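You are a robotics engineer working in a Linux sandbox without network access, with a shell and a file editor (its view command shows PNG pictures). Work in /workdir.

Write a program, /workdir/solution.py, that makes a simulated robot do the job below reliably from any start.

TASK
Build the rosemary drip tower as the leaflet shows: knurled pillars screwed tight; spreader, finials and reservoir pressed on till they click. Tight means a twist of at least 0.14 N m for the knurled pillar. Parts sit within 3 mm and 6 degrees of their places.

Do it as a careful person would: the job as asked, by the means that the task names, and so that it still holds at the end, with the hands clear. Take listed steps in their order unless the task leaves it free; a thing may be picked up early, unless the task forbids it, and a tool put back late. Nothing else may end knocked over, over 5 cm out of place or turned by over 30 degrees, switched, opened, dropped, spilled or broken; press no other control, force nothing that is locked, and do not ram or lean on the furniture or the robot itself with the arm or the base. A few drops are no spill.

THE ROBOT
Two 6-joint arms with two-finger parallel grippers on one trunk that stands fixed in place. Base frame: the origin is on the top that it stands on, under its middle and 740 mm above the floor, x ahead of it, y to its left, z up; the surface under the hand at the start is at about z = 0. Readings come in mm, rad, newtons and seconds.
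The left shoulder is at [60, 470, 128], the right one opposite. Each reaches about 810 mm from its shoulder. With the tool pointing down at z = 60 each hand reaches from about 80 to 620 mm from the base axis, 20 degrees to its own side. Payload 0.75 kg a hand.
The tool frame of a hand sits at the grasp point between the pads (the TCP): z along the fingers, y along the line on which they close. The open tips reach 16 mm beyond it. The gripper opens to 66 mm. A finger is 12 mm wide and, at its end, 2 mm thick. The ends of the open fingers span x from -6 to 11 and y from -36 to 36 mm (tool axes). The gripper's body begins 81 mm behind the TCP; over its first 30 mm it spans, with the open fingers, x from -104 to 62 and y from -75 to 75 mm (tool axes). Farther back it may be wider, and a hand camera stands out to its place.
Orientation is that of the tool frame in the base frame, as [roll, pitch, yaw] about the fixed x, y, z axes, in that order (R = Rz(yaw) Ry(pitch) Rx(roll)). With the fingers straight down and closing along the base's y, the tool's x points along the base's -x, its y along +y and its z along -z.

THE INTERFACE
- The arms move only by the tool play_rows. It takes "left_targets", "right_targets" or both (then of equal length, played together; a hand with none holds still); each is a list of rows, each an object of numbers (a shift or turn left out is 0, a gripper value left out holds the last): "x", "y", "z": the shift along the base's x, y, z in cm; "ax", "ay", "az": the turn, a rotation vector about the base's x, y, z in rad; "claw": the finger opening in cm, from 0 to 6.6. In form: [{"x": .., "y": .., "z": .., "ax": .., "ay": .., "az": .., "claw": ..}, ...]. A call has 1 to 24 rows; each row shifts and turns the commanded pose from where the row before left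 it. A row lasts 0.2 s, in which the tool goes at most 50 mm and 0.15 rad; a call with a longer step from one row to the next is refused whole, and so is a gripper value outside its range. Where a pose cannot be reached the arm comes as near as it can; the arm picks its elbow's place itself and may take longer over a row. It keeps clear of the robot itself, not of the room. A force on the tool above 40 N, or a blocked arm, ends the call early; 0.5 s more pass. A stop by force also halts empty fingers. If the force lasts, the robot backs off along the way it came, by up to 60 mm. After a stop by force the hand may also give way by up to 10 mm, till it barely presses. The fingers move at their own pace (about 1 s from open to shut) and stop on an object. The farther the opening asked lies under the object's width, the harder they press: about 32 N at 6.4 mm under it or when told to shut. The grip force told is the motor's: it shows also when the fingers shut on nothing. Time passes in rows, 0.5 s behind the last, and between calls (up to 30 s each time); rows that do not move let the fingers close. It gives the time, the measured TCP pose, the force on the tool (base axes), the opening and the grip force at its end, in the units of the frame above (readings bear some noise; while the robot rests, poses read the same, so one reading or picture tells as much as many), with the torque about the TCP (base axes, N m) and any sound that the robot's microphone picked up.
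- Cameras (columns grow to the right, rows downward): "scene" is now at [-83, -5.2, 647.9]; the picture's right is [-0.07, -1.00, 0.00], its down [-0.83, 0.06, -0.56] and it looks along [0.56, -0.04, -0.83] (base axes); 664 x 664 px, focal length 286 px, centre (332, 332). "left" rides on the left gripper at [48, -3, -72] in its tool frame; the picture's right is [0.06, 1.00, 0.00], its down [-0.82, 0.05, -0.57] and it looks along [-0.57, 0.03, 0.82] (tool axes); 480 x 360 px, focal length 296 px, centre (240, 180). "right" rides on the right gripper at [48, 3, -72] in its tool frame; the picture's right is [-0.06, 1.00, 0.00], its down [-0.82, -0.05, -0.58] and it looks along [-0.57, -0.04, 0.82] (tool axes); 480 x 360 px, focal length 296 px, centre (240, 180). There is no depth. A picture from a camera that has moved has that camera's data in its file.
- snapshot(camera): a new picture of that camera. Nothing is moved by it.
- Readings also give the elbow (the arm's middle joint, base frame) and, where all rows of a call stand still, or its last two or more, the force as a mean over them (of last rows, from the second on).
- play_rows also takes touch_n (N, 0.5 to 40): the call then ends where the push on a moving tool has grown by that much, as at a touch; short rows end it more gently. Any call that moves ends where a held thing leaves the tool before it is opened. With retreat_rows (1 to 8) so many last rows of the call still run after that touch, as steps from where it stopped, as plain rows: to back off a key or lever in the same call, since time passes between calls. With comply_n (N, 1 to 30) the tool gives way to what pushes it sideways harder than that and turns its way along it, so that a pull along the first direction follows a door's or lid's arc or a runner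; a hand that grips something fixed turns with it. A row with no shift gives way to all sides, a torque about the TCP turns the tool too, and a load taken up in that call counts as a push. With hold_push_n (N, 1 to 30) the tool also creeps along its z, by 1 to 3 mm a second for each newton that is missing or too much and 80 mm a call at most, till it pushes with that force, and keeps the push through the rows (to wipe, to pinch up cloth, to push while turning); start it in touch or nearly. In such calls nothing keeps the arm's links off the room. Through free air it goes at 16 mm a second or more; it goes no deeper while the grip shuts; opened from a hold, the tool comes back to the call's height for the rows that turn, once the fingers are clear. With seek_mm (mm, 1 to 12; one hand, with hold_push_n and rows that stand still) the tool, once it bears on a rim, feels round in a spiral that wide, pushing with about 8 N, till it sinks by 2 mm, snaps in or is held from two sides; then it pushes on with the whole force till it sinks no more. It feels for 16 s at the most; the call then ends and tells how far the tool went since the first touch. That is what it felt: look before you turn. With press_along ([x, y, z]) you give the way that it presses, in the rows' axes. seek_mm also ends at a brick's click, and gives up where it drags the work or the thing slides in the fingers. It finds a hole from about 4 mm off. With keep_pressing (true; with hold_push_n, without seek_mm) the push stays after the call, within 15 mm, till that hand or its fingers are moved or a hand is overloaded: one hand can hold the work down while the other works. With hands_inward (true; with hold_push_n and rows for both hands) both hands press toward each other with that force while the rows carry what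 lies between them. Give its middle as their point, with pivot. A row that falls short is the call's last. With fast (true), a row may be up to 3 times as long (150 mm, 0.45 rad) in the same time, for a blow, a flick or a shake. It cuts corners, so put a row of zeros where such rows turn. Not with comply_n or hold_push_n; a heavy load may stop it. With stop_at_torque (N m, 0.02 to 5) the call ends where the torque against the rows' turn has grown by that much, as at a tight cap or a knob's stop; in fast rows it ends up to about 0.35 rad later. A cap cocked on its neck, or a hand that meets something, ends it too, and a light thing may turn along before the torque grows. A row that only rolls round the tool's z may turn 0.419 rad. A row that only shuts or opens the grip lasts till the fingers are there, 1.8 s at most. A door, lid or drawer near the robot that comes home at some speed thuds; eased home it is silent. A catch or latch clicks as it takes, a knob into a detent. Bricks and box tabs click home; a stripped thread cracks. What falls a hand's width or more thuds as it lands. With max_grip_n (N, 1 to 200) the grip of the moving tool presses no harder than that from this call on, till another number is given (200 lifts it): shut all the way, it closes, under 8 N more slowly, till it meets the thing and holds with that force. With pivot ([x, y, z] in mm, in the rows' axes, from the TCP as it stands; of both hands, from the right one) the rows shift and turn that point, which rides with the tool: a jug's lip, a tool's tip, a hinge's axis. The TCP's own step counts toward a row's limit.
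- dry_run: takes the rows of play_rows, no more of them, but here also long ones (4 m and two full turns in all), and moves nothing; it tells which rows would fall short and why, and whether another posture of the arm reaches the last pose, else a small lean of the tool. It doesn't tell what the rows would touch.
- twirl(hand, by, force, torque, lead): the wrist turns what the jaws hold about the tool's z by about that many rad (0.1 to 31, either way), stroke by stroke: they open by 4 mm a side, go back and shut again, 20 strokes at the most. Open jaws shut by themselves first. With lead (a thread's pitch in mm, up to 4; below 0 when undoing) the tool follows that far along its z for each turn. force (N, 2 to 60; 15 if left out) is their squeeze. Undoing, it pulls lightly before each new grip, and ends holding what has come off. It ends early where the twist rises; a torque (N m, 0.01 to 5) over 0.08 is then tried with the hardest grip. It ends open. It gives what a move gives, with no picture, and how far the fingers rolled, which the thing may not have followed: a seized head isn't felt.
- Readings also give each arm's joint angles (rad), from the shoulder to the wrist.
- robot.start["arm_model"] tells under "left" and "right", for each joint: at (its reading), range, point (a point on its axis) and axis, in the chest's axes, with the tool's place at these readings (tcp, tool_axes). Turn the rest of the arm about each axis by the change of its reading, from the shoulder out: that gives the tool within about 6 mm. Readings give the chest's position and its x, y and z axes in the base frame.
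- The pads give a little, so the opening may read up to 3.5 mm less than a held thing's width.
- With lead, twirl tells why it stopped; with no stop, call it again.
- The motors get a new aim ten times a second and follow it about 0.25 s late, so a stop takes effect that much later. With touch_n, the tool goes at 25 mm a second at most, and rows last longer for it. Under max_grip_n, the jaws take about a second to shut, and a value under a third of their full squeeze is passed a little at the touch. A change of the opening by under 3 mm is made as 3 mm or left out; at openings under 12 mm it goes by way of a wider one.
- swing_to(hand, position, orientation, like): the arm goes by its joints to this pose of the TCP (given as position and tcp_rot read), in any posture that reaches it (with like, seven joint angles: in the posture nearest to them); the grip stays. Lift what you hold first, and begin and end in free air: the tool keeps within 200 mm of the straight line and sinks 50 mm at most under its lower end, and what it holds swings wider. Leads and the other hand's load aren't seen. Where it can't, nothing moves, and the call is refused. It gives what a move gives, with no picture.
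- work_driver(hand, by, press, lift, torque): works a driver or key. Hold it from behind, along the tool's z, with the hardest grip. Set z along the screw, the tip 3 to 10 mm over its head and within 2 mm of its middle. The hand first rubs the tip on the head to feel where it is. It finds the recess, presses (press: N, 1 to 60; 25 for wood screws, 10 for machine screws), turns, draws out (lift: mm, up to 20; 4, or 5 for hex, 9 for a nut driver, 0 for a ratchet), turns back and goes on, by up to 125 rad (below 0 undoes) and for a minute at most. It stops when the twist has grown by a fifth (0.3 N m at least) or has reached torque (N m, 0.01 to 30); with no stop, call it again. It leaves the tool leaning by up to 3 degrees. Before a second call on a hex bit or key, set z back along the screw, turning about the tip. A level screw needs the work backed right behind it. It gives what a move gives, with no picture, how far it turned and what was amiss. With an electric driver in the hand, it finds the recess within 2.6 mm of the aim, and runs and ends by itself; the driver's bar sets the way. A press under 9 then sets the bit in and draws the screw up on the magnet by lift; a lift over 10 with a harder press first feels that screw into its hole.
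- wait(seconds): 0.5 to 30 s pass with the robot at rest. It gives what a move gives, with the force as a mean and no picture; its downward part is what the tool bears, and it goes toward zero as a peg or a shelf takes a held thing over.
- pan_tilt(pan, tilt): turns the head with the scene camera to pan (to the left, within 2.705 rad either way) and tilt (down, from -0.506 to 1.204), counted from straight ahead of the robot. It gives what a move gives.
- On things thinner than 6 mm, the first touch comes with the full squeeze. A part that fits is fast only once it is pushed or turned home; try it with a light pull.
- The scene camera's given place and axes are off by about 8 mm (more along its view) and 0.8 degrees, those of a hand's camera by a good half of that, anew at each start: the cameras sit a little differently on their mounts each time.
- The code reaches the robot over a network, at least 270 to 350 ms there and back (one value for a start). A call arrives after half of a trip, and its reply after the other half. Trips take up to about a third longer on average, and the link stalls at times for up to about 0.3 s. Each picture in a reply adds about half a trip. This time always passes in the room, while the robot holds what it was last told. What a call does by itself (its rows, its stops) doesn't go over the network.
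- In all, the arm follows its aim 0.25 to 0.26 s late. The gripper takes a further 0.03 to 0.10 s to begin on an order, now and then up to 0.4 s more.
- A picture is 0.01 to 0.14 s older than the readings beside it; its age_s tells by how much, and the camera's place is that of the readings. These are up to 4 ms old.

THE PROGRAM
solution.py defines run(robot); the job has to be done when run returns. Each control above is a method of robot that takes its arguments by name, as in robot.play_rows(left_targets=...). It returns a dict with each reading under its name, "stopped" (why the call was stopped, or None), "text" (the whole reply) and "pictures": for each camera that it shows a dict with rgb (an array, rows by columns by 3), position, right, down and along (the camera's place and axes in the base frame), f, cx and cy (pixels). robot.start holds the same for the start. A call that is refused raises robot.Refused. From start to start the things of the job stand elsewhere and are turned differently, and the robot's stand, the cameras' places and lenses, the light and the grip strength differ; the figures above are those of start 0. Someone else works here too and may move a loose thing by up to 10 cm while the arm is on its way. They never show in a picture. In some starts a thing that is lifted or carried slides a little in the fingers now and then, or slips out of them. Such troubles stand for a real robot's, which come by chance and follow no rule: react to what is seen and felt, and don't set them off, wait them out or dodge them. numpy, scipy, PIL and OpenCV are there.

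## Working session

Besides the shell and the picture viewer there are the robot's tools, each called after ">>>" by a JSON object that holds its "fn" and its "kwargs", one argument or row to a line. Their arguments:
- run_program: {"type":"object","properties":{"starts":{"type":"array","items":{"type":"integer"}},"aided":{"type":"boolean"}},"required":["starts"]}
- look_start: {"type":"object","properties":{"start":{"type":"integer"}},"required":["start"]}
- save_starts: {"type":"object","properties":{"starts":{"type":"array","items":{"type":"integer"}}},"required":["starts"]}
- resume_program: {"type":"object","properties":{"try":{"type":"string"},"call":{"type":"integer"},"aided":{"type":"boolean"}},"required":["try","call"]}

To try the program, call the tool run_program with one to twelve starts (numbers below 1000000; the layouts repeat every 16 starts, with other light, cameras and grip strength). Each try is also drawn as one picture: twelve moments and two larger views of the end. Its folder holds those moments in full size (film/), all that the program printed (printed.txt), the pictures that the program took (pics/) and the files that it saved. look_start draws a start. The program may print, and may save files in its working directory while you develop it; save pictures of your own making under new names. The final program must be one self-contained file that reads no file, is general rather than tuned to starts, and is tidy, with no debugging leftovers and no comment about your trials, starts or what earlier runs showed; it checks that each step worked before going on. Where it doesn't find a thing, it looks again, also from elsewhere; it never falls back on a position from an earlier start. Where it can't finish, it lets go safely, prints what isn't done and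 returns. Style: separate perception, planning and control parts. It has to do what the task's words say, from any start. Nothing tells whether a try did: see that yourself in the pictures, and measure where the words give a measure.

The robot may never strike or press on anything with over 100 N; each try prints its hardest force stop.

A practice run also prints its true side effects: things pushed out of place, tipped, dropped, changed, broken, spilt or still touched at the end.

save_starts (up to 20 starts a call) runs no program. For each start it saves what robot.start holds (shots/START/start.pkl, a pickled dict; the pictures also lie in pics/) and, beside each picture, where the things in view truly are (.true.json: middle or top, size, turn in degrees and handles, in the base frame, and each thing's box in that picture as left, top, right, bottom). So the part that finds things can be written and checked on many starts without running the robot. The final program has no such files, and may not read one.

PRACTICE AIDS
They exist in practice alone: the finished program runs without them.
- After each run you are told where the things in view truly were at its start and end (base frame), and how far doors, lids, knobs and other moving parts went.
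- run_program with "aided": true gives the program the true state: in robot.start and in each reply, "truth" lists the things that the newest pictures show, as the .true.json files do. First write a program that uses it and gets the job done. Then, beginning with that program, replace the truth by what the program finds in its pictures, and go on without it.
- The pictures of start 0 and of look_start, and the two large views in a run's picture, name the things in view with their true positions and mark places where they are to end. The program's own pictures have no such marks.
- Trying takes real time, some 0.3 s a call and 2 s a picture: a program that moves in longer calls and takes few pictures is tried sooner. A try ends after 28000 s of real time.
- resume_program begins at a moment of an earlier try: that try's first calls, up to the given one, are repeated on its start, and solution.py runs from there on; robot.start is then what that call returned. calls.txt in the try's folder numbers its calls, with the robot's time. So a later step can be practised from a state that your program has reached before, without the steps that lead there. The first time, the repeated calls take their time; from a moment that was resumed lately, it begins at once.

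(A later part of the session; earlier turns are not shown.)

```bash
cd /workdir && cat dev/tail.py dev/sum.py; python3 dev/sum.py 024_start{1,3,5,6}
```

```text
# ---- dev harness ----
import pickle, time, os, traceback, copy, types
np.set_printoptions(precision=1,suppress=True,linewidth=190)
NAMES={'tower base':'base','drip saucer':'saucer','herb chamber':'chamber','stem filter':'filter','rosemary basket':'basket','drip nozzle':'nozzle','sealing ring':'ring','reservoir lid':'lid','vent stopper':'stopper','spreader disc':'spreader'}
LOG=[]; LOOKS=[]
_print=print; OUT=open('out.txt','w')
def print(*a,**k): _print(*a,file=OUT,flush=True)
say=print
class Spy:
    def __init__(s,r): s.r=r; s.start=r.start; s.Refused=r.Refused; s.n=0
    def __getattr__(s,name):
        def call(**kw):
            o=getattr(s.r,name)(**kw); s.n+=1; s.last=o
            LOG.append((s.n,name,kw,{k:v for k,v in o.items() if k not in('pictures','text') and not k.startswith(('chest','head')) and (k!='truth' or name=='snapshot')}))
            ex=[(k,v) for k,v in o.items() if v is not None and not k.startswith(('left_','right_','chest','head','clock','text','pictures','truth','left joints','right joints','arm_model','stopped in','taken','stops so'))]
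            if ex: print('   !',s.n,str(ex)[:260],flush=True)
            return o
        return call
class Pk(pickle.Pickler):
    def persistent_id(s,o):
        if isinstance(o,Spy): return ('robot',)
        if isinstance(o,Shape): return ('shape',[k for k in SHAPES if SHAPES[k] is o][0])
        if isinstance(o,type) and globals().get(o.__name__) is o and o.__module__==Spy.__module__: return ('class',o.__name__)
class Un(pickle.Unpickler):
    def persistent_load(s,p): return s.robot if p[0]=='robot' else SHAPES[p[1]] if p[0]=='shape' else globals()[p[1]]
import io
def frozen(o):
    f=io.BytesIO(); Pk(f).dump(o); return f.getvalue()
_look,_track,_take=Sight.study,Sight.track,Sight.take
def take(s,camera):
    s.seen=[]; global BEFORE; BEFORE=frozen(s) if KEEP else None; p=_take(s,camera); p.n=s.robot.n; return p
def track(s,picture,body,*a,**k):
    m=_track(s,picture,body,*a,**k); s.seen.append((s.world.bodies.index(body),m and (m.support,m.share,m.count))); return m
def look(s,pic,focus,*a,**k):
    before=BEFORE; n=s.robot.n; side=pic.holder.side
    r=_look(s,pic,focus,*a,**k); W=s.world; h=W.hands[side]; truth=s.robot.last.get('truth')
    LOOKS.append(dict(n=n,side=side,focus=W.bodies.index(focus),cam=h.pose@h.mount,mount=h.mount,tool=h.pose,opening=h.opening,wood=s.wood[side],bodies=[(b.kind,b.pose,b.lost) for b in W.bodies],seen=s.seen,truth=truth))
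    if KEEP: os.makedirs('looks',exist_ok=True); open(f'looks/{n}.pkl','wb').write(before)
    m=dict(s.seen).get(W.bodies.index(focus)); txt=''
    e0=[W.all_of('base')[0].middle-t['centre'] for t in truth or [] if t['name']=='tower base']; s.e0=e0[0] if e0 else getattr(s,'e0',0)
    for b in [focus]:
        T=[t for t in truth or [] if NAMES.get(t['name'],t['name'])==b.kind]
        if T:
            t=min(T,key=lambda t:np.linalg.norm(b.middle-t['centre']))
            if np.linalg.norm(b.middle-t['centre'])<60 or len(W.all_of(b.kind))==1: txt+=f"err {b.middle-t['centre']-s.e0} tilt {tilt_of(b.pose)/DEG:.0f}/{t['tilt']} z {t['foot_top_z'][0]}"
    print('    look',n,'%.2f/%.2f'%m[:2] if m else None,txt,' '.join('%s%d'%(W.bodies[i].kind[:3],100*m[0]) for i,m in s.seen[:-1] if m),flush=True)
    return r
Sight.study,Sight.track,Sight.take=look,track,take
_fit=Job.fit
def fit(s,step,number):
    if len(s.tower.get(step.kind,[]))>number: return
    if STOP and step.kind==STOP: raise SystemExit
    open(f'ck{s.robot.n}.pkl','wb').write(frozen(s)); print(f'== {step.kind} {number} call {s.robot.n} cpu {time.process_time():.0f}',flush=True)
    return _fit(s,step,number)
Job.fit=fit
def run(robot):
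    cv2.setNumThreads(1); spy=Spy(robot); LOG.append((0,'start',{},{k:v for k,v in robot.start.items() if k!='pictures'}))
    try:
        if RESUME:
            u=Un(open(RESUME,'rb')); u.robot=spy; job=u.load(); spy.n=int(RESUME.split('ck')[-1][:-4])
            job.at_work=Fitter(job.arms['left'],job.sight)
        else: job=Job(spy)
        globals().get('experiment',Job.do)(job)
    except SystemExit: pass
    except BaseException: print(traceback.format_exc()); _print(traceback.format_exc()[-300:])
    pickle.dump((LOG,LOOKS),open('log.pkl','wb')); _print('cpu',round(time.process_time()),'calls',spy.n,(' \n'+open('out.txt').read()).splitlines()[-1][:110])
# sum.py RUN... : one line per step
import sys,re
for run in sys.argv[1:]:
    print('##',run); txt=open(f'/workdir/runs/{run}/out.txt').read(); parts=txt.split('== ')
    pre=[l.strip()[:70] for l in parts[0].splitlines() if l.strip()]
    if pre: print('  pre:',' | '.join(re.sub(r'\[.*?\]','',l) for l in pre)[:400])
    out=[]
    for p in parts[1:]:
        L=p.splitlines(); name=L[0].split(' call')[0]; call=L[0].split('call ')[1].split()[0]
        taps=sum(l.startswith('    tap') for l in L); ev=[l.replace('Trying again: ','')[:60] for l in L if l.startswith(('Trying','Giving','The ','While'))]
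        extra=[]
        if any('reconsider' in l for l in L): extra.append('R')
        pr=[l.split()[1] for l in L if l.startswith('   press ')]
        if pr: extra.append('p'+pr[-1])
        st=[l for l in L if l.startswith('  stroke')]
        if st: extra.append('s%.0f/%d'%(sum(float(l.split()[1]) for l in st),len(st)))
        hs=[re.search(r"'heard', '(.*?)'",l).group(1) for l in L if "'heard'" in l]; extra+=[h for h in hs if h!='snap']
        out.append(f"{name[:4]}@{call} t{taps} {' '.join(extra)}".strip()+(f" {ev}" if ev else ''))
    print('  '+'; '.join(out))
## 024_start1
  pre: inspect knurled pillar   0 0.67  | inspect ring   20 0.87 [420.5 14
  sauc@73 t1; beak@109 t1; knur@147 t1 s19/5; knur@250 t1 s19/5; dark@348 t1; cham@397 t35 ['the chamber does not go in.', 'the chamber does not go in.']; filt@1030 t2; bask@1120 t1 p33; spre@1218 t1 p18; plai@1280 t1; plai@1323 t1 ['stopped in row 4 (left hand): the held thing left the tool; ']; pale@1391 t1; fini@1434 t1 p21; fini@1501 t1 p15; nozz@1561 t1; ring@1600 t1; rese@1640 t1 p15; lid @1702 t1; stop@1739 t2 p33 ['The tower is built.']
## 024_start3
  pre: inspect stopper   0 0.72 [
  sauc@66 t1; beak@101 t1; knur@134 t1 s19/5; knur@229 t1 s19/5; dark@328 t1; cham@369 t1; filt@407 t1; bask@470 t1 p9; spre@556 t1 p15; plai@615 t1; plai@655 t1; pale@696 t1; fini@728 t1 p18; fini@790 t1 p18; nozz@846 t1; ring@880 t1; rese@923 t1 p18; lid @981 t1; stop@1016 t1 p12 ['The tower is built.']
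## 024_start5
  pre: A view is left out: there is no room for the camera. | A view is left out: there is no room for the camera. | inspect lid   0 0.61 [ 185
  sauc@62 t1; beak@97 t1; knur@135 t1 s19/5; knur@235 t1 s19/5; dark@334 t1; cham@377 t1; filt@419 t1; bask@465 t1 p9; spre@545 t1 p15; plai@602 t1; plai@642 t1; pale@677 t2; fini@737 t1 p21; fini@801 t1 p9; nozz@851 t1; ring@887 t1; rese@924 t1 p15; lid @985 t1; stop@1014 t2 p27 ['The tower is built.']
## 024_start6
  pre: inspect nozzle   0 0.70 [ 
  sauc@66 t1; beak@106 t1; knur@139 t1 s19/5; knur@243 t1 s19/5; dark@337 t1; cham@384 t3; filt@452 t1; bask@499 t1 p30; spre@595 t1 p12; plai@664 t1; plai@697 t1; pale@735 t1; fini@782 t1 p15; fini@838 t1 p21; nozz@896 t1; ring@935 t1; rese@973 t1 p12; lid @1031 t1; stop@1065 t1 p15 ['The tower is built.']
```

```bash
cd /workdir && cat src/d_picture.py src/e_world.py
```

```text
# ======================================================================================
# Perception: matching a shape to a picture
# ======================================================================================

# The outline of a finger as the hand's camera sees it, in the tool frame, y counted from the pad.
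FINGER_OUTLINE = np.array([(-11.8, 2.77, -13.2), (-1.6, 0, 16), (8.3, 0, 16), (8.3, 1.6, 16), (12.1, 10.3, -3.2)])
FINGER_COVER = np.array([(-28, 7.2, -60), *FINGER_OUTLINE, (14, 19, -11), (14, 150, -11), (-28, 150, -60)])


@functools.cache
def paint_table(paint):
    """How like the paint each colour is, from 0 to 255, for 64 levels of red, green and blue."""
    levels = (np.arange(64, dtype=np.float32) + 0.5) / 64
    colours = np.stack(np.meshgrid(levels, levels, levels, indexing="ij"), -1).reshape(-1, 1, 3)
    hue, saturation, value = cv2.cvtColor(colours, cv2.COLOR_RGB2HSV)[:, 0].T
    traits = (hue + 60) % 360 - 60, saturation * 100, value * 100
    strays = [sum(((x - np.clip(x, *span)) / soft) ** 2 for x, span, soft in zip(traits, spans, (3, 4, 5)))
              for spans in PAINTS[paint]]
    return (255 * np.exp(-np.min(strays, 0) / 2)).astype(np.uint8).reshape(64, 64, 64)


def likeness(colours, paint):
    level = (np.clip(colours, 0, 255) // 4).astype(np.uint8)
    return paint_table(paint)[level[..., 0], level[..., 1], level[..., 2]] / np.float32(255)


def wood_colour(rgb, earlier):
    """The colour that wood has in a picture; the earlier one counts for more where little wood shows."""
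    pixels = rgb[::4, ::4].reshape(-1, 3) + 1.0
    red, green, blue = pixels.T
    wooden = (abs(green - 135) < 65) & (abs(red / green - 1.3) < 0.22) & (abs(blue / green - 0.7) < 0.14)
    share = min(1, 5 * wooden.mean())
    return earlier + share * (np.median(pixels[wooden], 0) - earlier) if share else earlier


def finger_points(outline, opening):
    return [(outline + [0, opening / 2, 0]) * [1, sign, 1] for sign in (-1, 1)]


class Picture:
    def __init__(self, shot, wood):
        self.rgb = np.clip(shot["rgb"] * (WOOD / wood) + 0.5, 0, 255).astype(np.uint8)
        self.rgb[shot["rgb"].min(2) > 250] = 255
        self.focal, self.centre = shot["f"], np.array([shot["cx"], shot["cy"]]) - 0.5
        self.size = np.array(self.rgb.shape[1::-1])
        left, _, right = np.linalg.svd(np.transpose([shot["right"], shot["down"], shot["along"]]))
        self.pose = pose(shot["position"], left @ right)
        self.covered = np.zeros(self.rgb.shape[:2], np.uint8)

    @property
    def eye(self):
        return self.pose[:3, 3]

    def depth(self, points):
        return np.maximum((points - self.eye) @ self.pose[:3, 2], 1e-3)

    def project(self, points):
        return (points - self.eye) @ self.pose[:3, :2] * (self.focal / self.depth(points))[..., None] + self.centre

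    def on_level(self, pixels, height):
        """Where the rays through the pixels meet a level plane."""
        rays = (pixels - self.centre) / self.focal @ self.pose[:3, :2].T + self.pose[:3, 2]
        return self.eye + rays * (height - self.eye[2]) / np.minimum(rays[..., 2:], -1e-3)

    def cover(self, polygon):
        corners = self.project(polygon).round().astype(np.int32)
        cv2.fillPoly(self.covered, [corners], 1)
        cv2.polylines(self.covered, [corners], True, 1, 7)

    def shows(self, pixels):
        inside = np.all((pixels > 3) & (pixels < self.size - 4), -1)
        column, row = np.moveaxis(np.clip(pixels + 0.5, 0, self.size - 1).astype(int), -1, 0)
        return inside & (self.covered[row, column] == 0)

    def sample(self, pixels, image=None):
        pixels = pixels.astype(np.float32)
        return cv2.remap(self.rgb if image is None else image, pixels[..., 0], pixels[..., 1],
                         cv2.INTER_CUBIC, borderMode=cv2.BORDER_REPLICATE).astype(np.float32)

    def slopes(self, points, normals, about):
        """How far each point moves along its normal in the picture when it is nudged about a place."""
        ahead = ((self.project(points) - self.centre) * normals).sum(1)
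        shift = np.c_[normals * self.focal, -ahead] @ self.pose[:3, :3].T / self.depth(points)[:, None]
        return np.c_[shift, cross(points - about, shift)]


class Outline:
    """Points along the edges of a shape that a picture should show, with their normals in the picture."""

    def __init__(self, picture, rows, paints, share=1.0):
        self.picture, self.points, self.paints, self.share = picture, rows[:, :3], paints, share
        self.pixels = picture.project(self.points)
        along = unit(picture.project(self.points + rows[:, 3:6] / 100) - self.pixels)
        self.normals = np.c_[along[:, 1], -along[:, 0]]
        outward = ((picture.project(self.points + rows[:, 6:] / 100) - self.pixels) * self.normals).sum(1)
        self.normals[outward < 0] *= -1
        self.crease = ~rows[:, 6:].any(1)

    def __len__(self):
        return len(self.points)

    @classmethod
    def of(cls, picture, shape, T, screens=()):
        """The screens are pairs of shape and pose that may stand in front."""
        eye = apply(inverse(T), picture.eye)
        spacing = max(2.5 * np.linalg.norm(eye - shape.middle) / picture.focal, shape.reach / 30)
        groups = [solid.edges(eye, spacing) for solid in shape.solids]
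        paints = np.repeat([solid.paint for solid in shape.solids], [len(group) for group in groups])
        rows = np.vstack(groups)
        kept = np.flatnonzero(~shape.hides(rows[:, :3], eye, -0.25))
        whole = max(len(kept), 1)
        rows = (rows.reshape(-1, 3) @ T[:3, :3].T).reshape(-1, 9)
        rows[:, :3] += T[:3, 3]
        kept = kept[picture.shows(picture.project(rows[kept, :3]))]
        for screen, place in screens:
            back = inverse(place)
            kept = kept[~screen.hides(apply(back, rows[kept, :3]), apply(back, picture.eye), -0.3)]
        return cls(picture, rows[kept], paints[kept], len(kept) / whole)

    def nearby_edges(self, reach):
        """The offsets of the three likeliest edges along each normal, and how well each suits the paint."""
        offsets = np.arange(-round(reach) - 3.5, round(reach) + 4, 0.5)
        across = self.pixels[:, None] + offsets[:, None] * self.normals[:, None]
        along = self.normals[:, None, ::-1] * [1, -1]
        colours = sum(self.picture.sample(across + k * along) for k in (-1, 0, 1)) / 3
        like = np.zeros(colours.shape[:2])
        for paint in set(self.paints):
            like[self.paints == paint] = likeness(colours[self.paints == paint], paint)
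        like = ndimage.uniform_filter1d(like, 5, axis=1)
        inside, outside = np.roll(like, 4, 1), np.roll(like, -4, 1)
        suits = np.where(self.crease[:, None], np.maximum(inside, outside) / 2, np.sqrt(abs(inside)) * (1 - outside / 2))
        slope = np.linalg.norm(ndimage.gaussian_filter1d(colours, 1.2, axis=1, order=1), axis=2)
        before, after = np.roll(slope, 1, 1), np.roll(slope, -1, 1)
        peak = (slope > before) & (slope >= after) & (abs(offsets) <= reach)
        merit = peak * slope ** 2 / (slope ** 2 + 9) * (0.12 + 0.88 * suits)
        exact = offsets + peak * (after - before) / np.maximum(2 * slope - before - after, 1e-6) / 4
        best = np.argsort(-merit * np.exp(-(offsets / reach) ** 2 / 2), 1)[:, :3]
        return np.take_along_axis(exact, best, 1), np.take_along_axis(merit, best, 1)

    def best_shift(self, spread):
        """The shift in pixels, of the given covariance, that lays the outline best on edges and paint."""
        reach = int(min(3 * np.sqrt(np.linalg.eigvalsh(spread)[-1]), 90)) + 2
        low = self.pixels.min(0).astype(int) - reach - 4
        size = self.pixels.max(0).astype(int) + reach + 6 - low
        grid = np.stack(np.meshgrid(*map(np.arange, size)), -1) + low
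        colours, seen = self.picture.sample(grid), self.picture.shows(grid)
        smooth = cv2.GaussianBlur(colours, (0, 0), 1 + reach / 40)
        gx, gy = cv2.Sobel(smooth, -1, 1, 0) / 8, cv2.Sobel(smooth, -1, 0, 1) / 8
        xx, xy, yy = (gx * gx).sum(2), (gx * gy).sum(2), (gy * gy).sum(2)
        nx, ny = self.normals.T
        terms = [((xx - yy) / (xx + yy + 25), self.pixels, nx * nx - ny * ny),
                 (2 * xy / (xx + yy + 25), self.pixels, 2 * nx * ny)]
        for paint in set(self.paints):
            like = cv2.GaussianBlur(likeness(colours, paint), (0, 0), 1 + reach / 40)
            own = 1.0 * (self.paints == paint)
            terms += [(like, self.pixels - 3 * self.normals, own), (like, self.pixels + 3 * self.normals, -0.7 * own * ~self.crease)]
        score = 0
        for image, pixels, weights in terms:
            stencil = np.zeros(size[::-1] - 2 * reach, np.float32)
            np.add.at(stencil, tuple((pixels - low - reach).round().astype(int).T[::-1]), weights / len(self))
            score = score + cv2.matchTemplate((image * seen).astype(np.float32), stencil, cv2.TM_CCORR)
        shifts = np.stack(np.meshgrid(*[np.arange(-reach, reach + 1)] * 2), -1)
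        score = score - 0.012 * (shifts @ np.linalg.inv(spread + np.eye(2)) * shifts).sum(2)
        return shifts.reshape(-1, 2)[score.argmax()]


@dataclass
class Match:
    """Where a picture puts a shape. The step from there that it asks for solves: information @ step = pull."""
    pose: np.ndarray
    information: np.ndarray
    pull: np.ndarray
    support: float
    share: float
    count: int


def align(outline_at, start, spread, T, reaches):
    """Moves the pose T till its outline lies on edges, held toward the start by that one's covariance."""
    for reach in reaches:
        outline = outline_at(T)
        if len(outline) < 10:
            return None
        offsets, merits = outline.nearby_edges(reach)
        slopes = outline.picture.slopes(outline.points, outline.normals, T[:3, 3])
        gone, step = difference(T, start), np.zeros(6)
        for width in np.geomspace(reach / 2, max(reach / 5, 0.6), 6):
            weights = merits * np.exp(-((offsets - (slopes @ step)[:, None]) / width) ** 2 / 2)
            weights /= (weights.sum(1, keepdims=True) + 0.2) * 0.3 * max(1, len(outline) / 25)
            information, pull = slopes.T * weights.sum(1) @ slopes, slopes.T @ (weights * offsets).sum(1)
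            step = spread @ np.linalg.solve(np.eye(6) + information @ spread, pull + information @ gone) - gone
        T = nudged(T, step)
    hits = (merits * np.exp(-(offsets - (slopes @ step)[:, None]) ** 2 / 2)).max(1)
    support = hits.sum() / (len(outline) - outline.crease.sum() / 2)
    return Match(T, information, pull - information @ step, support, outline.share, len(outline))


def match_shape(picture, shape, start, spread, screens=()):
    """Finds a shape near the pose where it is expected with the given covariance, or gives None if it is out of sight."""
    def outline_at(T):
        return first if T is start else Outline.of(picture, shape, T, screens)

    first = Outline.of(picture, shape, start, screens)
    if len(first) < 10:
        return None
    moves = picture.slopes(np.tile(first.points.mean(0), (2, 1)), np.eye(2), start[:3, 3])
    scatter = moves @ spread @ moves.T
    doubt = np.sqrt(np.trace(scatter))
    if doubt < 1.5:
        return align(outline_at, start, spread, start, (4, 2.5))
    step = spread @ moves.T @ np.linalg.solve(scatter + 0.1 * np.eye(2), first.best_shift(scatter))
    return align(outline_at, start, spread, nudged(start, step), [r for r in (9, 6) if r < doubt] + [4, 2.5])


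def match_fingers(picture, tool, opening):
    """The tool's pose as the picture of its fingers shows it."""
    def outline_at(T):
        rows = []
        for sign, corners in zip((-1, 1), finger_points(FINGER_OUTLINE, opening)):
            for a, b, count, outward in zip(corners, corners[1:], (20, 10, 2, 16), [(0, -sign, 0)] * 2 + [(1, 0, 1)] * 2):
                rows += [np.r_[apply(T, point), T[:3, :3] @ unit(b - a), T[:3, :3] @ outward]
                         for point in np.linspace(a, b, count + 4)[2:-2]]
        return Outline(picture, np.array(rows), np.repeat("black", len(rows)))

    return align(outline_at, tool, np.diag([3.5] * 3 + [0.005] * 3) ** 2, tool, (35, 25, 15, 8, 4, 2.5))


# ======================================================================================
# Perception: one Kalman filter for the arms' errors and the places of all things
# ======================================================================================


def lever(R, arm):
    """Turns a nudge in the axes R into the nudge, in base axes, of a point that lies an arm's length off."""
    M = np.zeros((6, 6))
    M[:3, :3] = M[3:, 3:] = R
    M[:3, 3:] = cross(R.T, arm).T
    return M


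def covariance(flat, height, tilt, turn):
    return np.diag([flat, flat, height, tilt, tilt, turn]) ** 2


class Hand:
    """Where a hand and its camera truly are for given joint readings.

    Its errors are the joints' offsets, their play (which lasts only near one posture),
    a nudge of the arm's stand and a nudge of the flange.
    """

    PLAY = np.array([0.5, 0.5, 0.7, 1.3, 1.6, 2.5]) / 1000
    DOUBT = np.r_[0.013, 0.008, 0.01, 0.04, 0.035, 0.04, PLAY, 5, 3, 3, [0.005] * 3, [0.7] * 3, [0.006] * 3]

    def __init__(self, side, first):
        self.side, self.slots = side, slice(first, first + 24)
        self.q, self.opening, self.mount = np.zeros(6), FULLY_OPEN, np.eye(4)
        self.errors = np.zeros((4, 6))
        self.correct(np.zeros(24))

    def correct(self, step):
        self.errors += step.reshape(4, 6)
        self.bends = self.errors[0] + self.errors[1]
        self.stand = nudged(pose(SHOULDER[self.side]), self.errors[2]) @ pose(-SHOULDER[self.side])
        self.flange = nudged(np.eye(4), self.errors[3])
        self.pose = self.pose_at(self.q)

    def frames_at(self, q):
        return self.stand @ link_frames(self.side, q + self.bends)

    def pose_at(self, q):
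        return self.frames_at(q)[..., -1, :, :] @ self.flange

    def readings_for(self, T):
        return joints_for(self.side, inverse(self.stand) @ T @ inverse(self.flange)) - self.bends

    def motion(self, about):
        moves = jacobian(self.frames_at(self.q), about)
        return np.c_[moves, moves, lever(np.eye(3), about - SHOULDER[self.side]),
                     lever(self.pose[:3, :3], about - self.pose[:3, 3])]


class Body:
    """A thing whose pose is kept relative to what carries it: the table (None), another body or a hand."""

    def __init__(self, kind, local, first):
        self.kind, self.local, self.carrier = kind, local, None
        self.slots = slice(first, first + 6)
        self.lost = self.doubtful = self.inspected = self.sought = False

    @property
    def shape(self):
        return SHAPES["squeezed ring" if self.kind == "ring" and isinstance(self.carrier, Hand) else self.kind]

    @property
    def root(self):
        """The lowest body of the stack that this one is in."""
        return self.carrier.root if isinstance(self.carrier, Body) else self

    @property
    def frame(self):
        return self.carrier.pose if self.carrier else np.eye(4)

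    @property
    def pose(self):
        return self.frame @ self.local

    @property
    def middle(self):
        return apply(self.pose, self.shape.middle)

    def motion(self, about):
        return lever(self.frame[:3, :3], about - self.pose[:3, 3])

    def correct(self, step):
        self.local = nudged(self.local, step)


class World:
    def __init__(self):
        self.hands = {side: Hand(side, 24 * k) for k, side in enumerate(SIDES)}
        self.bodies = []
        self.spread = np.diag(np.tile(Hand.DOUBT, 2) ** 2)

    def add(self, kind, T, spread):
        self.bodies.append(Body(kind, T, len(self.spread)))
        self.spread = np.pad(self.spread, (0, 6))
        self.spread[-6:, -6:] = spread
        return self.bodies[-1]

    def present(self):
        return [body for body in self.bodies if not body.root.lost and body.kind != "head"]

    def all_of(self, kind):
        return [body for body in self.bodies if body.kind == kind]

    def put(self, body, T, spread, carrier=None):
        """Forgets all that was known of a body's pose, and sets it anew."""
        body.carrier = carrier
        body.lost = body.doubtful = body.inspected = body.sought = False
        body.local = inverse(body.frame) @ T
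        self.spread[body.slots] = self.spread[:, body.slots] = 0
        self.loosen(body, spread)

    def motion(self, thing, about):
        """How a point that rides with a body or a hand moves with each entry of the state."""
        M = np.zeros((6, len(self.spread)))
        while thing:
            M[:, thing.slots] = thing.motion(about)
            thing = getattr(thing, "carrier", None)
        return M

    def relative_motion(self, body, other):
        about = body.pose[:3, 3]
        return self.motion(body, about) - self.motion(other, about)

    def doubt(self, body, other=None):
        M = self.relative_motion(body, other)
        return M @ self.spread @ M.T

    def loosen(self, body, spread, frame=None):
        """Allows for a chance nudge of the body, about the origin and in the axes of the frame."""
        frame = pose(body.pose[:3, 3]) if frame is None else frame
        M = np.linalg.solve(body.motion(frame[:3, 3]), lever(frame[:3, :3], np.zeros(3)))
        self.spread[body.slots, body.slots] += M @ spread @ M.T

    def hand_over(self, body, carrier):
        T, M = body.pose, self.relative_motion(body, carrier)
        body.carrier = carrier
        body.local = inverse(body.frame) @ T
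        M = lever(body.frame[:3, :3].T, np.zeros(3)) @ M
        self.spread[body.slots] = M @ self.spread
        self.spread[:, body.slots] = self.spread @ M.T

    def grasp(self, body, hand):
        """The shutting pads centre a part between them and turn it square to them."""
        self.hand_over(body, hand)
        self.loosen(body, np.diag([0.7, 5, 0.7, 0.1, 0.03, 0.1]) ** 2, hand.pose)
        ends = [(0, 0, -30), (0, 0, 30)] + [(60, 0, 0)] * (not body.shape.round)
        self.confine(body, hand, apply(body.pose, body.shape.middle + ends), hand.pose[:3, 1], hand.pose[:3, 3], 0.5)

    def confine(self, body, other, points, normal, origin, doubt):
        """Takes in that some points of a body lie in a plane that rides with the other thing."""
        M = np.array([normal @ (self.motion(body, point) - self.motion(other, point))[:3] for point in points])
        self.learn(M, np.eye(len(M)) / doubt ** 2, (origin - points) @ normal / doubt ** 2)

    def floors(self, kind, point):
        """The heights at which a loose part may stand at that point."""
        slabs = [(body.shape.solids[0], body.pose) for body in self.present()
                 if body.kind in ("board", "rack", "base", "dark shelf", "pale shelf") and body.kind != kind]
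        tops = [T[2, 3] + slab.high[2] for slab, T in slabs
                if slab.distance(apply(inverse(T), point) * [1, 1, 0] + UP * 4) < 0]
        return np.array([0, HOLDER_HEIGHTS.get(kind, 0), *tops])

    def move_hand(self, hand, q):
        kept = np.exp(-np.linalg.norm(q - hand.q) / 0.6)
        play = np.arange(6, 12) + hand.slots.start
        hand.q = q
        hand.errors[1] *= kept
        hand.correct(np.zeros(24))
        self.spread[play] *= kept
        self.spread[:, play] *= kept
        self.spread[play, play] += (1 - kept ** 2) * Hand.PLAY ** 2

    def learn(self, M, information, pull):
        """Takes in the evidence that information @ M @ (change of state) = pull."""
        gain = self.spread @ M.T @ np.linalg.inv(np.eye(len(M)) + information @ M @ self.spread @ M.T)
        step = gain @ pull
        self.spread -= gain @ information @ M @ self.spread
        self.spread = (self.spread + self.spread.T) / 2
        for thing in [*self.hands.values(), *self.bodies]:
            thing.correct(step[thing.slots])

    def learn_match(self, body, hand, match):
        """No match counts for more than the shapes' own accuracy allows."""
        M = lever(np.eye(3), body.pose[:3, 3] - body.middle)
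        share = 0.3 / body.shape.reach
        farther = np.r_[body.middle - (hand.pose @ hand.mount)[:3, 3], 0, 0, 0] * share
        misfit = covariance(0.2, 0.2, share, share) + np.outer(farther, farther)
        damping = np.linalg.inv(np.eye(6) + match.information @ M @ misfit @ M.T)
        pull = match.pull + match.information @ difference(match.pose, body.pose)
        self.learn(self.relative_motion(body, hand), damping @ match.information, damping @ pull)

    def screens(self, picture, middle, reach, but=None):
        """The shapes and poses of the bodies that may hide a part of a ball from the camera."""
        sight, found = middle - picture.eye, []
        for body in self.present():
            offset = body.middle - picture.eye
            share = np.clip(offset @ sight / (sight @ sight), 0, 1)
            if body is not but and np.linalg.norm(offset - share * sight) < body.shape.reach + share * reach:
                found.append((body.shape, body.pose))
        return found
```

```bash
cd /workdir && cat src/f_find.py src/g_sight.py
```

```text
# ======================================================================================
# Perception: finding things whose place is not known
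# ======================================================================================

MAP_CORNER, MAP_CELL, MAP_SIZE = np.array([-80.0, -680]), 4.0, (200, 340)
CAMERA_DOUBT = covariance(0.8, 0.8, 0.005, 0.005)


@dataclass
class Sighting:
    kind: str
    pose: np.ndarray
    spread: np.ndarray = None
    support: float = 0.0

    @property
    def middle(self):
        return apply(self.pose, SHAPES[self.kind].middle)


def unexplained(world, picture):
    """The pixels that show neither the fingers nor a known thing in its own paint."""
    free = np.float32(picture.covered == 0)
    for body in world.present():
        for solid, points in zip(body.shape.solids, (apply(body.pose, s.corners) for s in body.shape.solids)):
            if solid.paint != "beech" and picture.depth(points).min() > 20:
                hull = cv2.convexHull(picture.project(points).round().astype(np.int32))
                (left, top), (right, bottom) = np.clip([hull[:, 0].min(0) - 2, hull[:, 0].max(0) + 3], 0, picture.size)
                if right > left and bottom > top:
                    inside = cv2.fillConvexPoly(np.zeros((bottom - top, right - left), np.uint8), hull - [left, top], 1)
                    own = cv2.dilate(inside, None) & (likeness(picture.rgb[top:bottom, left:right], solid.paint) > 0.1)
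                    free[top:bottom, left:right] *= 1 - own
    return free


def paint_map(world, pictures, paint, heights):
    """How well the pictures agree that the paint is at these heights above each cell of the table."""
    total, count = 0, 0.3
    rows, columns = np.ogrid[:MAP_SIZE[0], :MAP_SIZE[1]]
    for picture in pictures:
        seen = unexplained(world, picture)
        layers = np.dstack([likeness(picture.rgb, paint) * seen, seen])
        lens = np.array([[picture.focal, 0, picture.centre[0]], [0, picture.focal, picture.centre[1]], [0, 0, 1]])
        flat = 0
        for height in heights:
            plane = picture.pose[:3, :3].T @ np.c_[MAP_CELL * np.eye(3)[:, [1, 0]], [*MAP_CORNER, height] - picture.eye]
            flat = flat + cv2.warpPerspective(layers, lens @ plane, MAP_SIZE[::-1],
                                              flags=cv2.WARP_INVERSE_MAP | cv2.INTER_LINEAR)
        depth = np.float32(plane[2, 0] * columns + plane[2, 1] * rows + plane[2, 2])
        weight = (depth > 40) * (300 / np.maximum(depth, 300)) ** 2 / len(heights)
        total, count = total + flat[..., 0] * weight, count + flat[..., 1] * weight
    return total / count


def likely_places(world, pictures, kind, floor):
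    """Where blobs of the kind's paint and size lie, the clearest first, each with its heading."""
    solid = SHAPES[kind].solids[0]
    bulk = solid.corners[solid.corners[:, 0] > 0.8 * solid.high[0], 2]
    paint = paint_map(world, pictures, solid.paint, floor + bulk.min() + np.ptp(bulk) * np.array([0.15, 0.5, 0.9]))
    size = min(solid.high[1] * 1.5, solid.high[0]) / MAP_CELL
    blobs = cv2.GaussianBlur(paint, (0, 0), size / 2) - cv2.GaussianBlur(paint, (0, 0), 1.5 * size)
    peaks = np.argwhere((blobs == ndimage.maximum_filter(blobs, int(2 * size) + 3)) & (blobs > 0.04))
    for cell in sorted(peaks, key=lambda cell: -blobs[tuple(cell)]):
        cell, heading = (cell, 0) if SHAPES[kind].round else best_box(paint, cell, solid.high[:2] / MAP_CELL)
        spot = pose((*(MAP_CORNER + MAP_CELL * cell), floor), rot_z(heading))
        if not any(clashes(Sighting(kind, spot), body) for body in world.present()):
            yield spot


def best_box(paint, cell, half):
    """The middle and heading of the box, over the given cell, that the paint fills best."""
    reach = int(np.hypot(*half)) + 4
    patch = cv2.getRectSubPix(paint.astype(np.float32), (4 * reach + 1,) * 2, cell[::-1].astype(float))
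    offsets = np.moveaxis(np.mgrid[-reach:reach + 1, -reach:reach + 1], 0, -1)
    fits = []
    for heading in np.arange(0, np.pi, 3 * DEG):
        beyond = (abs(offsets @ rot_z(heading)[:2, :2]) - half).max(2)
        fill = cv2.matchTemplate(patch, np.float32(np.clip(-beyond, -1, 1) * (beyond < 3)), cv2.TM_CCORR) * (beyond < 0)
        fits.append((fill.max(), cell + offsets.reshape(-1, 2)[fill.argmax()], heading))
    return max(fits, key=lambda fit: fit[0])[1:]


@functools.cache
def toppled_poses(kind):
    """The poses, with the middle above the origin, in which a round part can rest on its side."""
    shape = SHAPES[kind]
    if not shape.round:
        return []
    section = np.vstack([solid.outline * [sign, 1] for solid in shape.solids for sign in (1, -1)]) - [0, shape.middle[2]]
    hull = cv2.convexHull(section.astype(np.float32))[:, 0].astype(float)
    poses = []
    for a, b in zip(hull, np.roll(hull, -1, 0)):
        outward, upward = unit(b - a)[::-1] * [1, -1]
        lying = pose(UP * (a @ [outward, upward]), rot_y(np.arctan2(outward, -upward))) @ pose(-shape.middle)
        if outward > 0.1 and np.linalg.norm(b - a) > max(11, shape.radius):
            poses += [pose(R=rot_z(heading)) @ lying for heading in np.arange(0, 360, 30) * DEG]
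    return poses


def best_views(world, pictures, middle, reach, but=None):
    """The pictures that show a place best and from different sides, each with its screens."""
    probes = middle + np.r_[np.eye(3), -np.eye(3)[:2], [UP / 2]] * 0.55 * reach
    rated = []
    for picture in pictures:
        clear = picture.shows(picture.project(probes))
        if clear.mean() > 0.6:
            screens = world.screens(picture, middle, reach, but)
            for shape, T in screens:
                clear &= ~shape.hides(apply(inverse(T), probes), apply(inverse(T), picture.eye), 0)
            rated.append([clear.mean() ** 3 / np.linalg.norm(picture.eye - middle), picture, screens])
    chosen = []
    while rated and len(chosen) < 3:
        rated.sort(key=lambda view: view[0])
        rating, picture, screens = rated.pop()
        if chosen and rating < 1 / 900:
            break
        chosen.append((picture, screens))
        for view in rated:
            view[0] *= min(1, 0.6 + np.linalg.norm(unit(view[1].eye - middle) - unit(picture.eye - middle)))
    return chosen


def weigh(views, kind, T, spread):
    """Refines a guessed pose with each view in turn and tells how well they all support the result."""
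    shape = SHAPES[kind]
    M = lever(np.eye(3), -T[:3, :3] @ shape.middle)
    spread, misses = M @ spread @ M.T, 0
    for picture, screens in views:
        match = match_shape(picture, shape, T, spread + CAMERA_DOUBT, screens)
        if match and match.support > 0.33:
            gain = spread @ np.linalg.inv(np.eye(6) + match.information @ (spread + CAMERA_DOUBT))
            T = nudged(T, gain @ (match.pull + match.information @ difference(match.pose, T)))
            spread = spread - gain @ match.information @ spread
        elif (misses := misses + 1) == min(2, len(views)):
            return Sighting(kind, T, spread)
    matches = [m for picture, screens in views if (m := match_shape(picture, shape, T, CAMERA_DOUBT / 2, screens))]
    weights = [m.support * m.share for m in matches]
    return Sighting(kind, T, spread, np.dot(weights, [m.support for m in matches]) / max(sum(weights), 0.45))


def sighting_at(world, pictures, kind, spot, toppled):
    """The pose of a kind near a spot that the pictures support best; upright counts as likelier."""
    shape = SHAPES[kind]
    views = best_views(world, pictures, apply(spot, shape.middle), shape.reach)
    upright = weigh(views, kind, spot, covariance(6, 4, 0.002, 0.05 * (not shape.round)))
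    others = []
    if 0.4 < upright.support < 0.82:
        others.append(weigh(views, kind, upright.pose, covariance(3, 4, 0.3, 0.05)))
    if toppled and upright.support < 0.75:
        rough = [weigh(views[:1], kind, spot @ T, covariance(8, 2, 0.02, 0.2)) for T in toppled_poses(kind)]
        rough.sort(key=lambda sighting: -sighting.support)
        others += [weigh(views, kind, guess.pose, covariance(3, 4, 0.08, 0.15)) for guess in rough[:4] if guess.support]
    return max([upright, *others], key=lambda sighting: sighting.support + 0.05 * (sighting is upright))


def clashes(a, b):
    """Whether two things would fill the same room."""
    if b.kind in HOLDERS:
        return False
    middle, shape = apply(inverse(b.pose), a.middle), SHAPES[b.kind]
    if shape.round and shape.radius < 40:
        return np.hypot(*middle[:2]) < shape.radius + 6 and -4 < middle[2] < shape.height + 2
    return shape.distance(middle) < 1


# ======================================================================================
# Perception: keeping the world in step with the pictures
# ======================================================================================

SURE, SEEN, FAINT, GONE = 0.6, 0.52, 0.36, 0.28
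HEAD_DOUBT, SEATED = covariance(9, 9, 0.015, 0.015), covariance(0.5, 0.4, 0.004, 0.004)
# By how much things may have moved since they were last seen.
JOSTLED, BASE_SLID, PART_SLID = covariance(1.5, 0, 0, 0.015), covariance(4, 0, 0, 0.05), covariance(6, 1, 0.01, 0.05)
ASKEW, FAR_ASKEW = covariance(2, 3, 0.08, 0.03), covariance(5, 7, 0.25, 0.05)
SEARCH_ORDER = ("dark shelf", "pale shelf", "plain pillar", "plain pillar", "knurled pillar", "knurled pillar",
                "stopper", "nozzle", "basket", "reservoir", "chamber", "beaker", "saucer", "lid", "ring",
                "finial", "finial", "spreader", "filter")
# Where the parts stand in their holders.
HOLDER_PLACES = {"board": [("plain pillar", 75, -70), ("plain pillar", 0, -70),
                           ("knurled pillar", 75, 0), ("knurled pillar", 75, 70)],
                 "rack": [("nozzle", 0, 0), ("stopper", 60, 0)],
                 "rails": [("dark shelf", 0, 0), ("pale shelf", 0, 76)]}


def slipped_poses(body):
    """Where a held part may be after it slid or swung between the pads."""
    tool = body.carrier.pose
    slid = [raised(body.pose, height) for height in (-7, -14, -21, 7, 14)]
    return slid + [tool @ pose(R=rot_y(a * DEG)) @ inverse(tool) @ body.pose for a in (-15, 15, -30, 30, -45, 45)]


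class Sight:
    def __init__(self, robot, world):
        self.robot, self.world = robot, world
        self.wood = dict.fromkeys((*SIDES, "scene"), WOOD)
        self.mounts = {side: [] for side in SIDES}
        self.told_mounts = {side: inverse(Picture(robot.start["pictures"][side], WOOD).pose) @ read_pose(robot.start, side)
                            for side in SIDES}
        self.head = world.add("head", Picture(robot.start["pictures"]["scene"], WOOD).pose, HEAD_DOUBT)
        self.head.mount = np.eye(4)
        world.add("pole", np.eye(4), 0)
        for side in SIDES:
            world.add("arm stand", pose(SHOULDER[side] * [1, 1, 0]), 0)

    def turn_head(self, pan, tilt):
        self.robot.pan_tilt(pan=pan, tilt=tilt)
        self.world.put(self.head, Picture(self.robot.snapshot(camera="scene")["pictures"]["scene"], WOOD).pose, HEAD_DOUBT)

    def take(self, camera):
        shot = self.robot.snapshot(camera=camera)["pictures"][camera]
        self.wood[camera] = wood_colour(shot["rgb"], self.wood[camera])
        picture = Picture(shot, self.wood[camera])
        picture.holder = self.world.hands.get(camera, self.head)
        if camera in SIDES:
            self.note_fingers(picture, picture.holder)
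        picture.pose = picture.holder.pose @ picture.holder.mount
        return picture

    def note_fingers(self, picture, hand):
        """The first pictures of the open fingers tell how the camera sits on the hand."""
        self.world.move_hand(hand, joints_for(hand.side, picture.pose @ self.told_mounts[hand.side]))
        picture.q, mounts = hand.q, self.mounts[hand.side]
        if len(mounts) < 9 and (match := match_fingers(picture, forward(hand.side, hand.q), hand.opening)):
            mounts.append(inverse(match.pose) @ picture.pose)
            hand.mount = nudged(mounts[0], np.median([difference(mount, mounts[0]) for mount in mounts], 0))
        picture.pose = hand.mount
        for finger in finger_points(FINGER_COVER, hand.opening):
            picture.cover(finger)

    def match(self, picture, body, start, slack=0):
        picture.pose = picture.holder.pose @ picture.holder.mount
        M = lever(np.eye(3), body.pose[:3, 3] - body.middle)
        spread = self.world.doubt(body, picture.holder) + M @ (slack + np.zeros((6, 6))) @ M.T
        return match_shape(picture, body.shape, start, spread,
                           self.world.screens(picture, body.middle, body.shape.reach, body))

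    def track(self, picture, body, *slacks):
        """Learns from the body's match. It also tries whether the body has moved by as much as each slack."""
        match, change = self.match(picture, body, body.pose), None
        guesses = [(body.pose, slack) for slack in slacks]
        if slacks and body.carrier is picture.holder and match and match.support < SEEN:
            guesses += [(T, ASKEW) for T in slipped_poses(body)]
        for start, slack in guesses if match else ():
            moved = self.match(picture, body, start, slack)
            if moved and moved.share > 0.35 and moved.support > max(SEEN - 0.08, match.support + (0.03 if change else 0.08)):
                match, change = moved, (start, slack)
        if change:
            body.local = inverse(body.frame) @ change[0]
            self.world.loosen(body, change[1], pose(body.middle))
        if match and match.support > SEEN - 0.16 * match.share and match.count >= 20:
            self.world.learn_match(body, picture.holder, match)
            picture.pose = picture.holder.pose @ picture.holder.mount
        return match

    def in_view(self, picture, farthest):
        """The kit's parts that may show in a picture, those that look largest first."""
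        rated = []
        for body in self.world.present():
            depth = picture.depth(body.middle)
            size = picture.focal * body.shape.reach / depth
            inside = np.all(abs(picture.project(body.middle) - picture.centre) < picture.size / 2 + size / 2)
            if body.kind in (*SEARCH_ORDER, "base") and 30 < depth < farthest and inside:
                rated.append((size, body))
        return [body for _, body in sorted(rated, key=lambda pair: -pair[0])]

    def review(self, pictures, bodies=None):
        """Learns from pictures that were taken earlier."""
        now = {hand: hand.q for hand in self.world.hands.values()}
        for picture in pictures:
            if picture.holder in now:
                self.world.move_hand(picture.holder, picture.q)
            picture.pose = picture.holder.pose @ picture.holder.mount
            for body in self.in_view(picture, 520 if picture.holder in now else 1000):
                if bodies is None or body in bodies:
                    self.track(picture, body)
        for hand, q in now.items():
            self.world.move_hand(hand, q)

    def look(self, side, focus, *slacks):
        return self.study(self.take(side), focus, *slacks)

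    def study(self, picture, focus, *slacks):
        """Learns from a fresh picture, and gives the match of the body in focus.

        Other things on the table that ought to show well and don't become doubtful.
        """
        for body in [body for body in self.in_view(picture, 400) if body is not focus][:7]:
            match = self.track(picture, body, *[BASE_SLID] * (body.kind == "base"))
            if match and match.share > 0.6 and match.count > 40 and match.support < GONE / 2 and not body.carrier:
                body.doubtful = True
        return self.track(picture, focus, *slacks)

    def find(self, pictures, kind, floors, toppled=False, near=None):
        """The sightings of a kind at places that no known thing takes, the best first."""
        spots = []
        for floor in floors:
            places = (T for T in likely_places(self.world, pictures, kind, floor)
                      if near is None or flat_distance(T[:3, 3], near) < 45)
            spots += [T for T in itertools.islice(places, 5 if toppled else 8)
                      if not any(np.linalg.norm((T - spot)[:3, 3]) < 9 for spot in spots)]
        found = [sighting_at(self.world, pictures, kind, spot, toppled) for spot in spots]
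        return sorted((s for s in found if not any(clashes(s, body) for body in self.world.present())),
                      key=lambda sighting: -sighting.support)

    def reconsider(self, pictures, body, rivals):
        """The sighting that the pictures support best: at the body's own pose, or else near a rival pose."""
        views = best_views(self.world, pictures, body.middle, body.shape.reach, body)
        own = weigh(views, body.kind, body.pose, SEATED)
        others = [weigh(views, body.kind, T, FAR_ASKEW) for T in rivals]
        say("  reconsider", *[f"{s.support:.2f} {difference(s.pose, body.pose)[:3]} {tilt_of(s.pose) / DEG:.0f}" for s in [own, *others]])
        return max([own, *others], key=lambda sighting: sighting.support + 0.06 * (sighting is own))

    def find_base(self, picture):
        found = self.find([picture], "base", [0])
        if found and found[0].support > FAINT:
            T = found[0].pose
            return self.world.add("base", pose(T[:3, 3] * [1, 1, 0], rot_z(heading_of(T[:, 0]))), covariance(12, 0, 0, 0.03))

    def find_leaflet(self, picture):
        """The leaflet is the sheet of paper nearest to straight ahead; its lower edge rests on the table."""
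        paper = cv2.morphologyEx(np.uint8(likeness(picture.rgb, "paper") > 0.5), cv2.MORPH_CLOSE, np.ones((3, 3)))
        paper = cv2.morphologyEx(np.uint8(ndimage.binary_fill_holes(paper)), cv2.MORPH_OPEN, np.ones((25, 25)))
        feet = []
        for contour in cv2.findContours(paper, cv2.RETR_EXTERNAL, cv2.CHAIN_APPROX_NONE)[0]:
            middle = picture.on_level(contour[:, 0].mean(0), 135)
            if cv2.contourArea(contour) > 4000 and middle[0] > 300:
                feet.append((middle[0] - 78, middle[1], 0))
        if feet:
            T = pose(min(feet, key=lambda foot: abs(foot[1])), rot_y(30 * DEG))
            match = match_shape(picture, SHAPES["leaflet"], T, covariance(25, 1, 0.01, 0.02))
            return self.world.add("leaflet", match.pose if match else T, covariance(12, 1, 0.01, 0.02))

    def add_holders(self):
        """Puts each holder under those of its parts that have been found."""
        for holder, places in HOLDER_PLACES.items():
            pairs = [(np.array([x, y, 0]), body.pose[:3, 3] * [1, 1, 0])
                     for kind, x, y in places for body in self.world.all_of(kind)]
            guesses = [pose(there, rot_z(heading_of(yonder - there) - heading_of(b - a))) @ pose(-a)
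                       for (a, there), (b, yonder) in itertools.combinations(pairs, 2)
                       if flat_distance(a, b) > 1 and abs(flat_distance(a, b) - flat_distance(there, yonder)) < 6]
            if guesses and not self.world.all_of(holder):
                self.world.add(holder, min(guesses, key=lambda T: sum(min(flat_distance(apply(T, a), there), 10)
                                                                      for a, there in pairs)), 0)

    def take_stock(self, pictures):
        """Adds all parts to the world; those that no picture shows well count as lost."""
        missed = []
        for kinds in (SEARCH_ORDER[:8], SEARCH_ORDER[8:]):
            new = []
            for kind in kinds:
                found = self.find(pictures, kind, [HOLDER_HEIGHTS.get(kind, 2)])
                if found and found[0].support > SEEN:
                    new.append(self.world.add(kind, *self.settled(found[0])))
                    new[-1].doubtful = found[0].support < SURE or self.world.doubt(new[-1])[2, 2] > 0.5
                else:
                    missed.append(kind)
            self.review(pictures, new)
            self.add_holders()
        for kind in missed:
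            self.world.add(kind, np.eye(4), 0).lost = True

    def settled(self, sighting):
        """The pose and covariance of a sighted part, stood on the floor that it is about level with."""
        T, shape = sighting.pose, SHAPES[sighting.kind]
        floors = self.world.floors(sighting.kind, sighting.middle)
        if tilt_of(T) < 9 * DEG:
            T = upright(pose(sighting.middle, T[:3, :3])) @ pose(-shape.middle)
        rises = floors - min(apply(T, solid.corners)[:, 2].min() for solid in shape.solids)
        rise, level = rises[abs(rises).argmin()], tilt_of(T) < 0.01
        rests = abs(rise) < 5
        return raised(T, rise * rests), covariance(4, (0.2 if level else 1) if rests else 3, 0.002 if level else 0.08,
                                                   0 if level and shape.round else 0.08)
```

```bash
cd /workdir && awk '/== chamber/,/== filter/' runs/024_start1/out.txt | grep -v "lower" | cut -c1-150 | head -60;  awk '/== chamber/,/== filter/' runs/024_start1/out.txt | grep "lower" | head -5 | cut -c1-400
```

```text
== chamber 0 call 397 cpu 28
chamber right 12 cost 2.5 True
    look 400 0.81/1.00 err [-1.   0.  -0.2] tilt 0/0 z 0.0 bas69 pal94 noz75 sto81
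    look 402 0.80/1.00 err [-1.1  0.  -0.2] tilt 0/0 z 0.0 pal94 noz77
  width 50.0 52.2 [ 0.1  0.5 -0.4] 30.6
    look 409 0.71/0.78 err [-1.5  0.3 -0.3] tilt 1/1 z 33.0 pal96 sto73
  place cost 2.8 [ 1.1  0.4  1.3  0.1  1.3 -0.5]
    look 411 0.72/0.78 err [ 0.2  0.9 -0.2] tilt 0/0 z 143.0 dar69 bas73 pal91 bea97 pla89
    look 414 0.70/0.78 err [ 0.4  1.1 -0.7] tilt 0/0 z 116.0 dar83 bas49 pal92 pla88
    tap [0. 0.] [-0.6  1.2 18.9]
    look 428 0.74/0.78 err [-0.2  1.6 -0.9] tilt 2/2 z 105.0 dar95 pal91 pla90
    tap [ 0.2 -0.2] [-0.2 -0.  22.8]
    look 440 0.70/0.78 err [-0.1  1.3  0. ] tilt 0/0 z 111.0 dar80 bas47 pal91 pla88
    tap [ 0.8 -0.2] [ 0.5  1.3 22.3]
    look 452 0.68/0.78 err [ 0.3  0.9 -0.2] tilt 1/1 z 111.0 dar89 pal92 pla88
    tap [ 0.5 -0.8] [ 0.9  0.8 22.4]
    look 468 0.71/0.78 err [ 0.7  1.3 -1. ] tilt 1/0 z 110.0 dar84 bas53 pal91 pla87
    tap [ 0.2 -1. ] [ 0.8  0.5 22.6]
    look 484 0.69/0.78 err [ 0.5  1.  -0.2] tilt 1/1 z 111.0 dar80 bas48 pal91 pla88
    tap [-0.2 -1.2] [ 0.2  0.9 22.2]
    look 500 0.69/0.78 err [ 0.6 -0.2 -0.5] tilt 1/0 z 115.0 dar87 bas51 pal91 bea88 pla88
    tap [-0.2 -1.2] [ 0.   0.4 22.6]
    look 514 0.69/0.78 err [ 0.5 -0.  -0.9] tilt 1/0 z 112.0 dar90 pal91 pla86
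    tap [-0.2 -1.2] [ 0.   1.2 22.5]
    look 533 0.68/0.78 err [ 0.7  0.7 -0.3] tilt 1/0 z 111.0 dar90 pal89 pla89
    tap [ 0.  -1.5] [ 0.8 -0.4 23.1]
    look 546 0.69/0.78 err [ 1.3 -0.  -0.2] tilt 1/1 z 113.0 dar85 bas51 pal90 pla89
    tap [-1.  -1.2] [-0.   0.4 22.8]
    look 562 0.69/0.78 err [ 1.4  0.4 -0.8] tilt 1/1 z 112.0 dar88 bas46 pal92 bea82 pla88
    tap [-0.8 -1.5] [-0.3  0.4 22.7]
    look 575 0.69/0.78 err [ 1.3  0.9 -0.6] tilt 0/0 z 112.0 dar80 pal90 pla86
    tap [-0.8 -1.5] [ 0.   0.4 22.3]
    look 589 0.70/0.78 err [ 1.6  0.6 -1. ] tilt 1/1 z 111.0 dar83 pal87 pla87
    tap [-0.8 -1.5] [-0.8  0.3 22.6]
    look 602 0.68/0.78 err [ 1.5  0.8 -0.6] tilt 1/0 z 111.0 dar86 pal90 pla87
    tap [-0.5 -1.8] [-0.2  0.2 22.5]
    look 622 0.69/0.78 err [ 1.9  0.3 -0.7] tilt 1/1 z 113.0 dar83 bas42 pal90 pla88
    tap [-0.5 -1.8] [-1.  -0.8 23.2]
    look 636 0.68/0.78 err [ 1.9  0.8 -0.2] tilt 1/0 z 110.0 dar87 pal90 pla87
    tap [ 0.5 -2. ] [ 1.1 -1.2 23.6]
Trying again: the chamber does not go in.
   inspect chamber [ 320.8 -198.6   30.8] [ 320.8 -199.6   30. ] 0 0.81 [ 320.9 -199.5   29.9] 0 0.81
chamber right 12 cost 2.5 True
    look 675 0.79/1.00 err [-0.6  0.1  0. ] tilt 0/0 z 0.0 bas77 pal88
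    look 677 0.79/1.00 err [-0.7 -0.   0. ] tilt 0/0 z 0.0 bas64 pal94
  width 50.0 52.2 [ 0.1  0.3 -0.2] 31.1
    look 684 0.71/0.78 err [-1.2 -0.6 -0.4] tilt 1/1 z 33.0 bas56 pal94
  place cost 2.7 [ 1.1  0.4  1.3  0.1  1.3 -0.5]
    look 686 0.73/0.78 err [ 0.6  0.6 -0.6] tilt 0/1 z 146.0 dar83 bas73 pal91 bea96 pla89
    look 689 0.70/0.78 err [ 0.4  0.3 -0.1] tilt 0/0 z 112.0 dar85 bas72 pal90 pla89
    tap [0. 0.] [ 0.   1.1 21.9]
    look 708 0.71/0.78 err [ 1.   0.4 -0.8] tilt 1/0 z 114.0 dar85 bas71 pal90 bea88 pla86
    tap [ 0.  -0.5] [ 0.7  0.7 22.4]
    look 725 0.71/0.78 err [ 0.4  0.1 -0.8] tilt 1/1 z 113.0 dar82 bas65 pal92 pla89
    tap [-0.2 -0.5] [-0.3  1.1 22.2]
    look 742 0.71/0.78 err [ 0.9  1.1 -0.6] tilt 1/0 z 113.0 dar79 bas60 pal92 pla87
    tap [-0.2 -0.8] [ 0.5  0.7 22.5]
    look 759 0.71/0.78 err [ 1.4  0.4 -0.2] tilt 1/1 z 113.0 dar81 bas77 pal93 bea87 pla87
    tap [-0.2 -1. ] [-0.8 -0.8 23. ]
    look 770 0.75/0.78 err [ 0.8  1.1 -0.7] tilt 0/0 z 111.0 dar91 pal93 pla88
      lower 0.2,0.3,23.9/0 0.3,0.7,22.3/0 0.2,1.2,22.1/1 -0.4,1.2,20.3/1 -0.6,1.2,18.9/1 -0.6,1.2,18.8/2 -0.5,1.4,18.7/3 -0.3,2.2,18.6/3 -0.1,2.5,18.5/4
      lower -0.1,0.4,22.7/1 0.1,1.1,22.5/1 -0.1,1.1,22.4/2 -0.1,1.3,22.3/3
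      lower 0.2,0.6,24.2/0 0.1,0.3,23.6/1 -0.2,1.5,22.3/1 -0.2,1.7,22.3/2 -0.3,1.8,22.2/3 -0.3,1.8,22.3/3 -0.3,1.6,22.2/4
      lower 0.2,0.1,25.2/1 0.5,0.4,24.5/1 0.3,0.3,23.1/1 0.4,1.4,22.5/2 0.4,1.6,22.4/3 0.2,1.7,22.4/3 0.2,1.7,22.4/4 0.2,1.7,22.3/4 0.1,1.7,22.3/4
      lower -0.1,0.3,26.4/1 0.3,1.5,25.8/1 0.9,0.0,24.4/1 0.8,0.9,23.9/2 0.6,1.5,22.6/2 0.5,1.8,22.4/3 0.5,1.9,22.3/4 0.5,1.9,22.3/4 0.4,1.9,22.3/4
```

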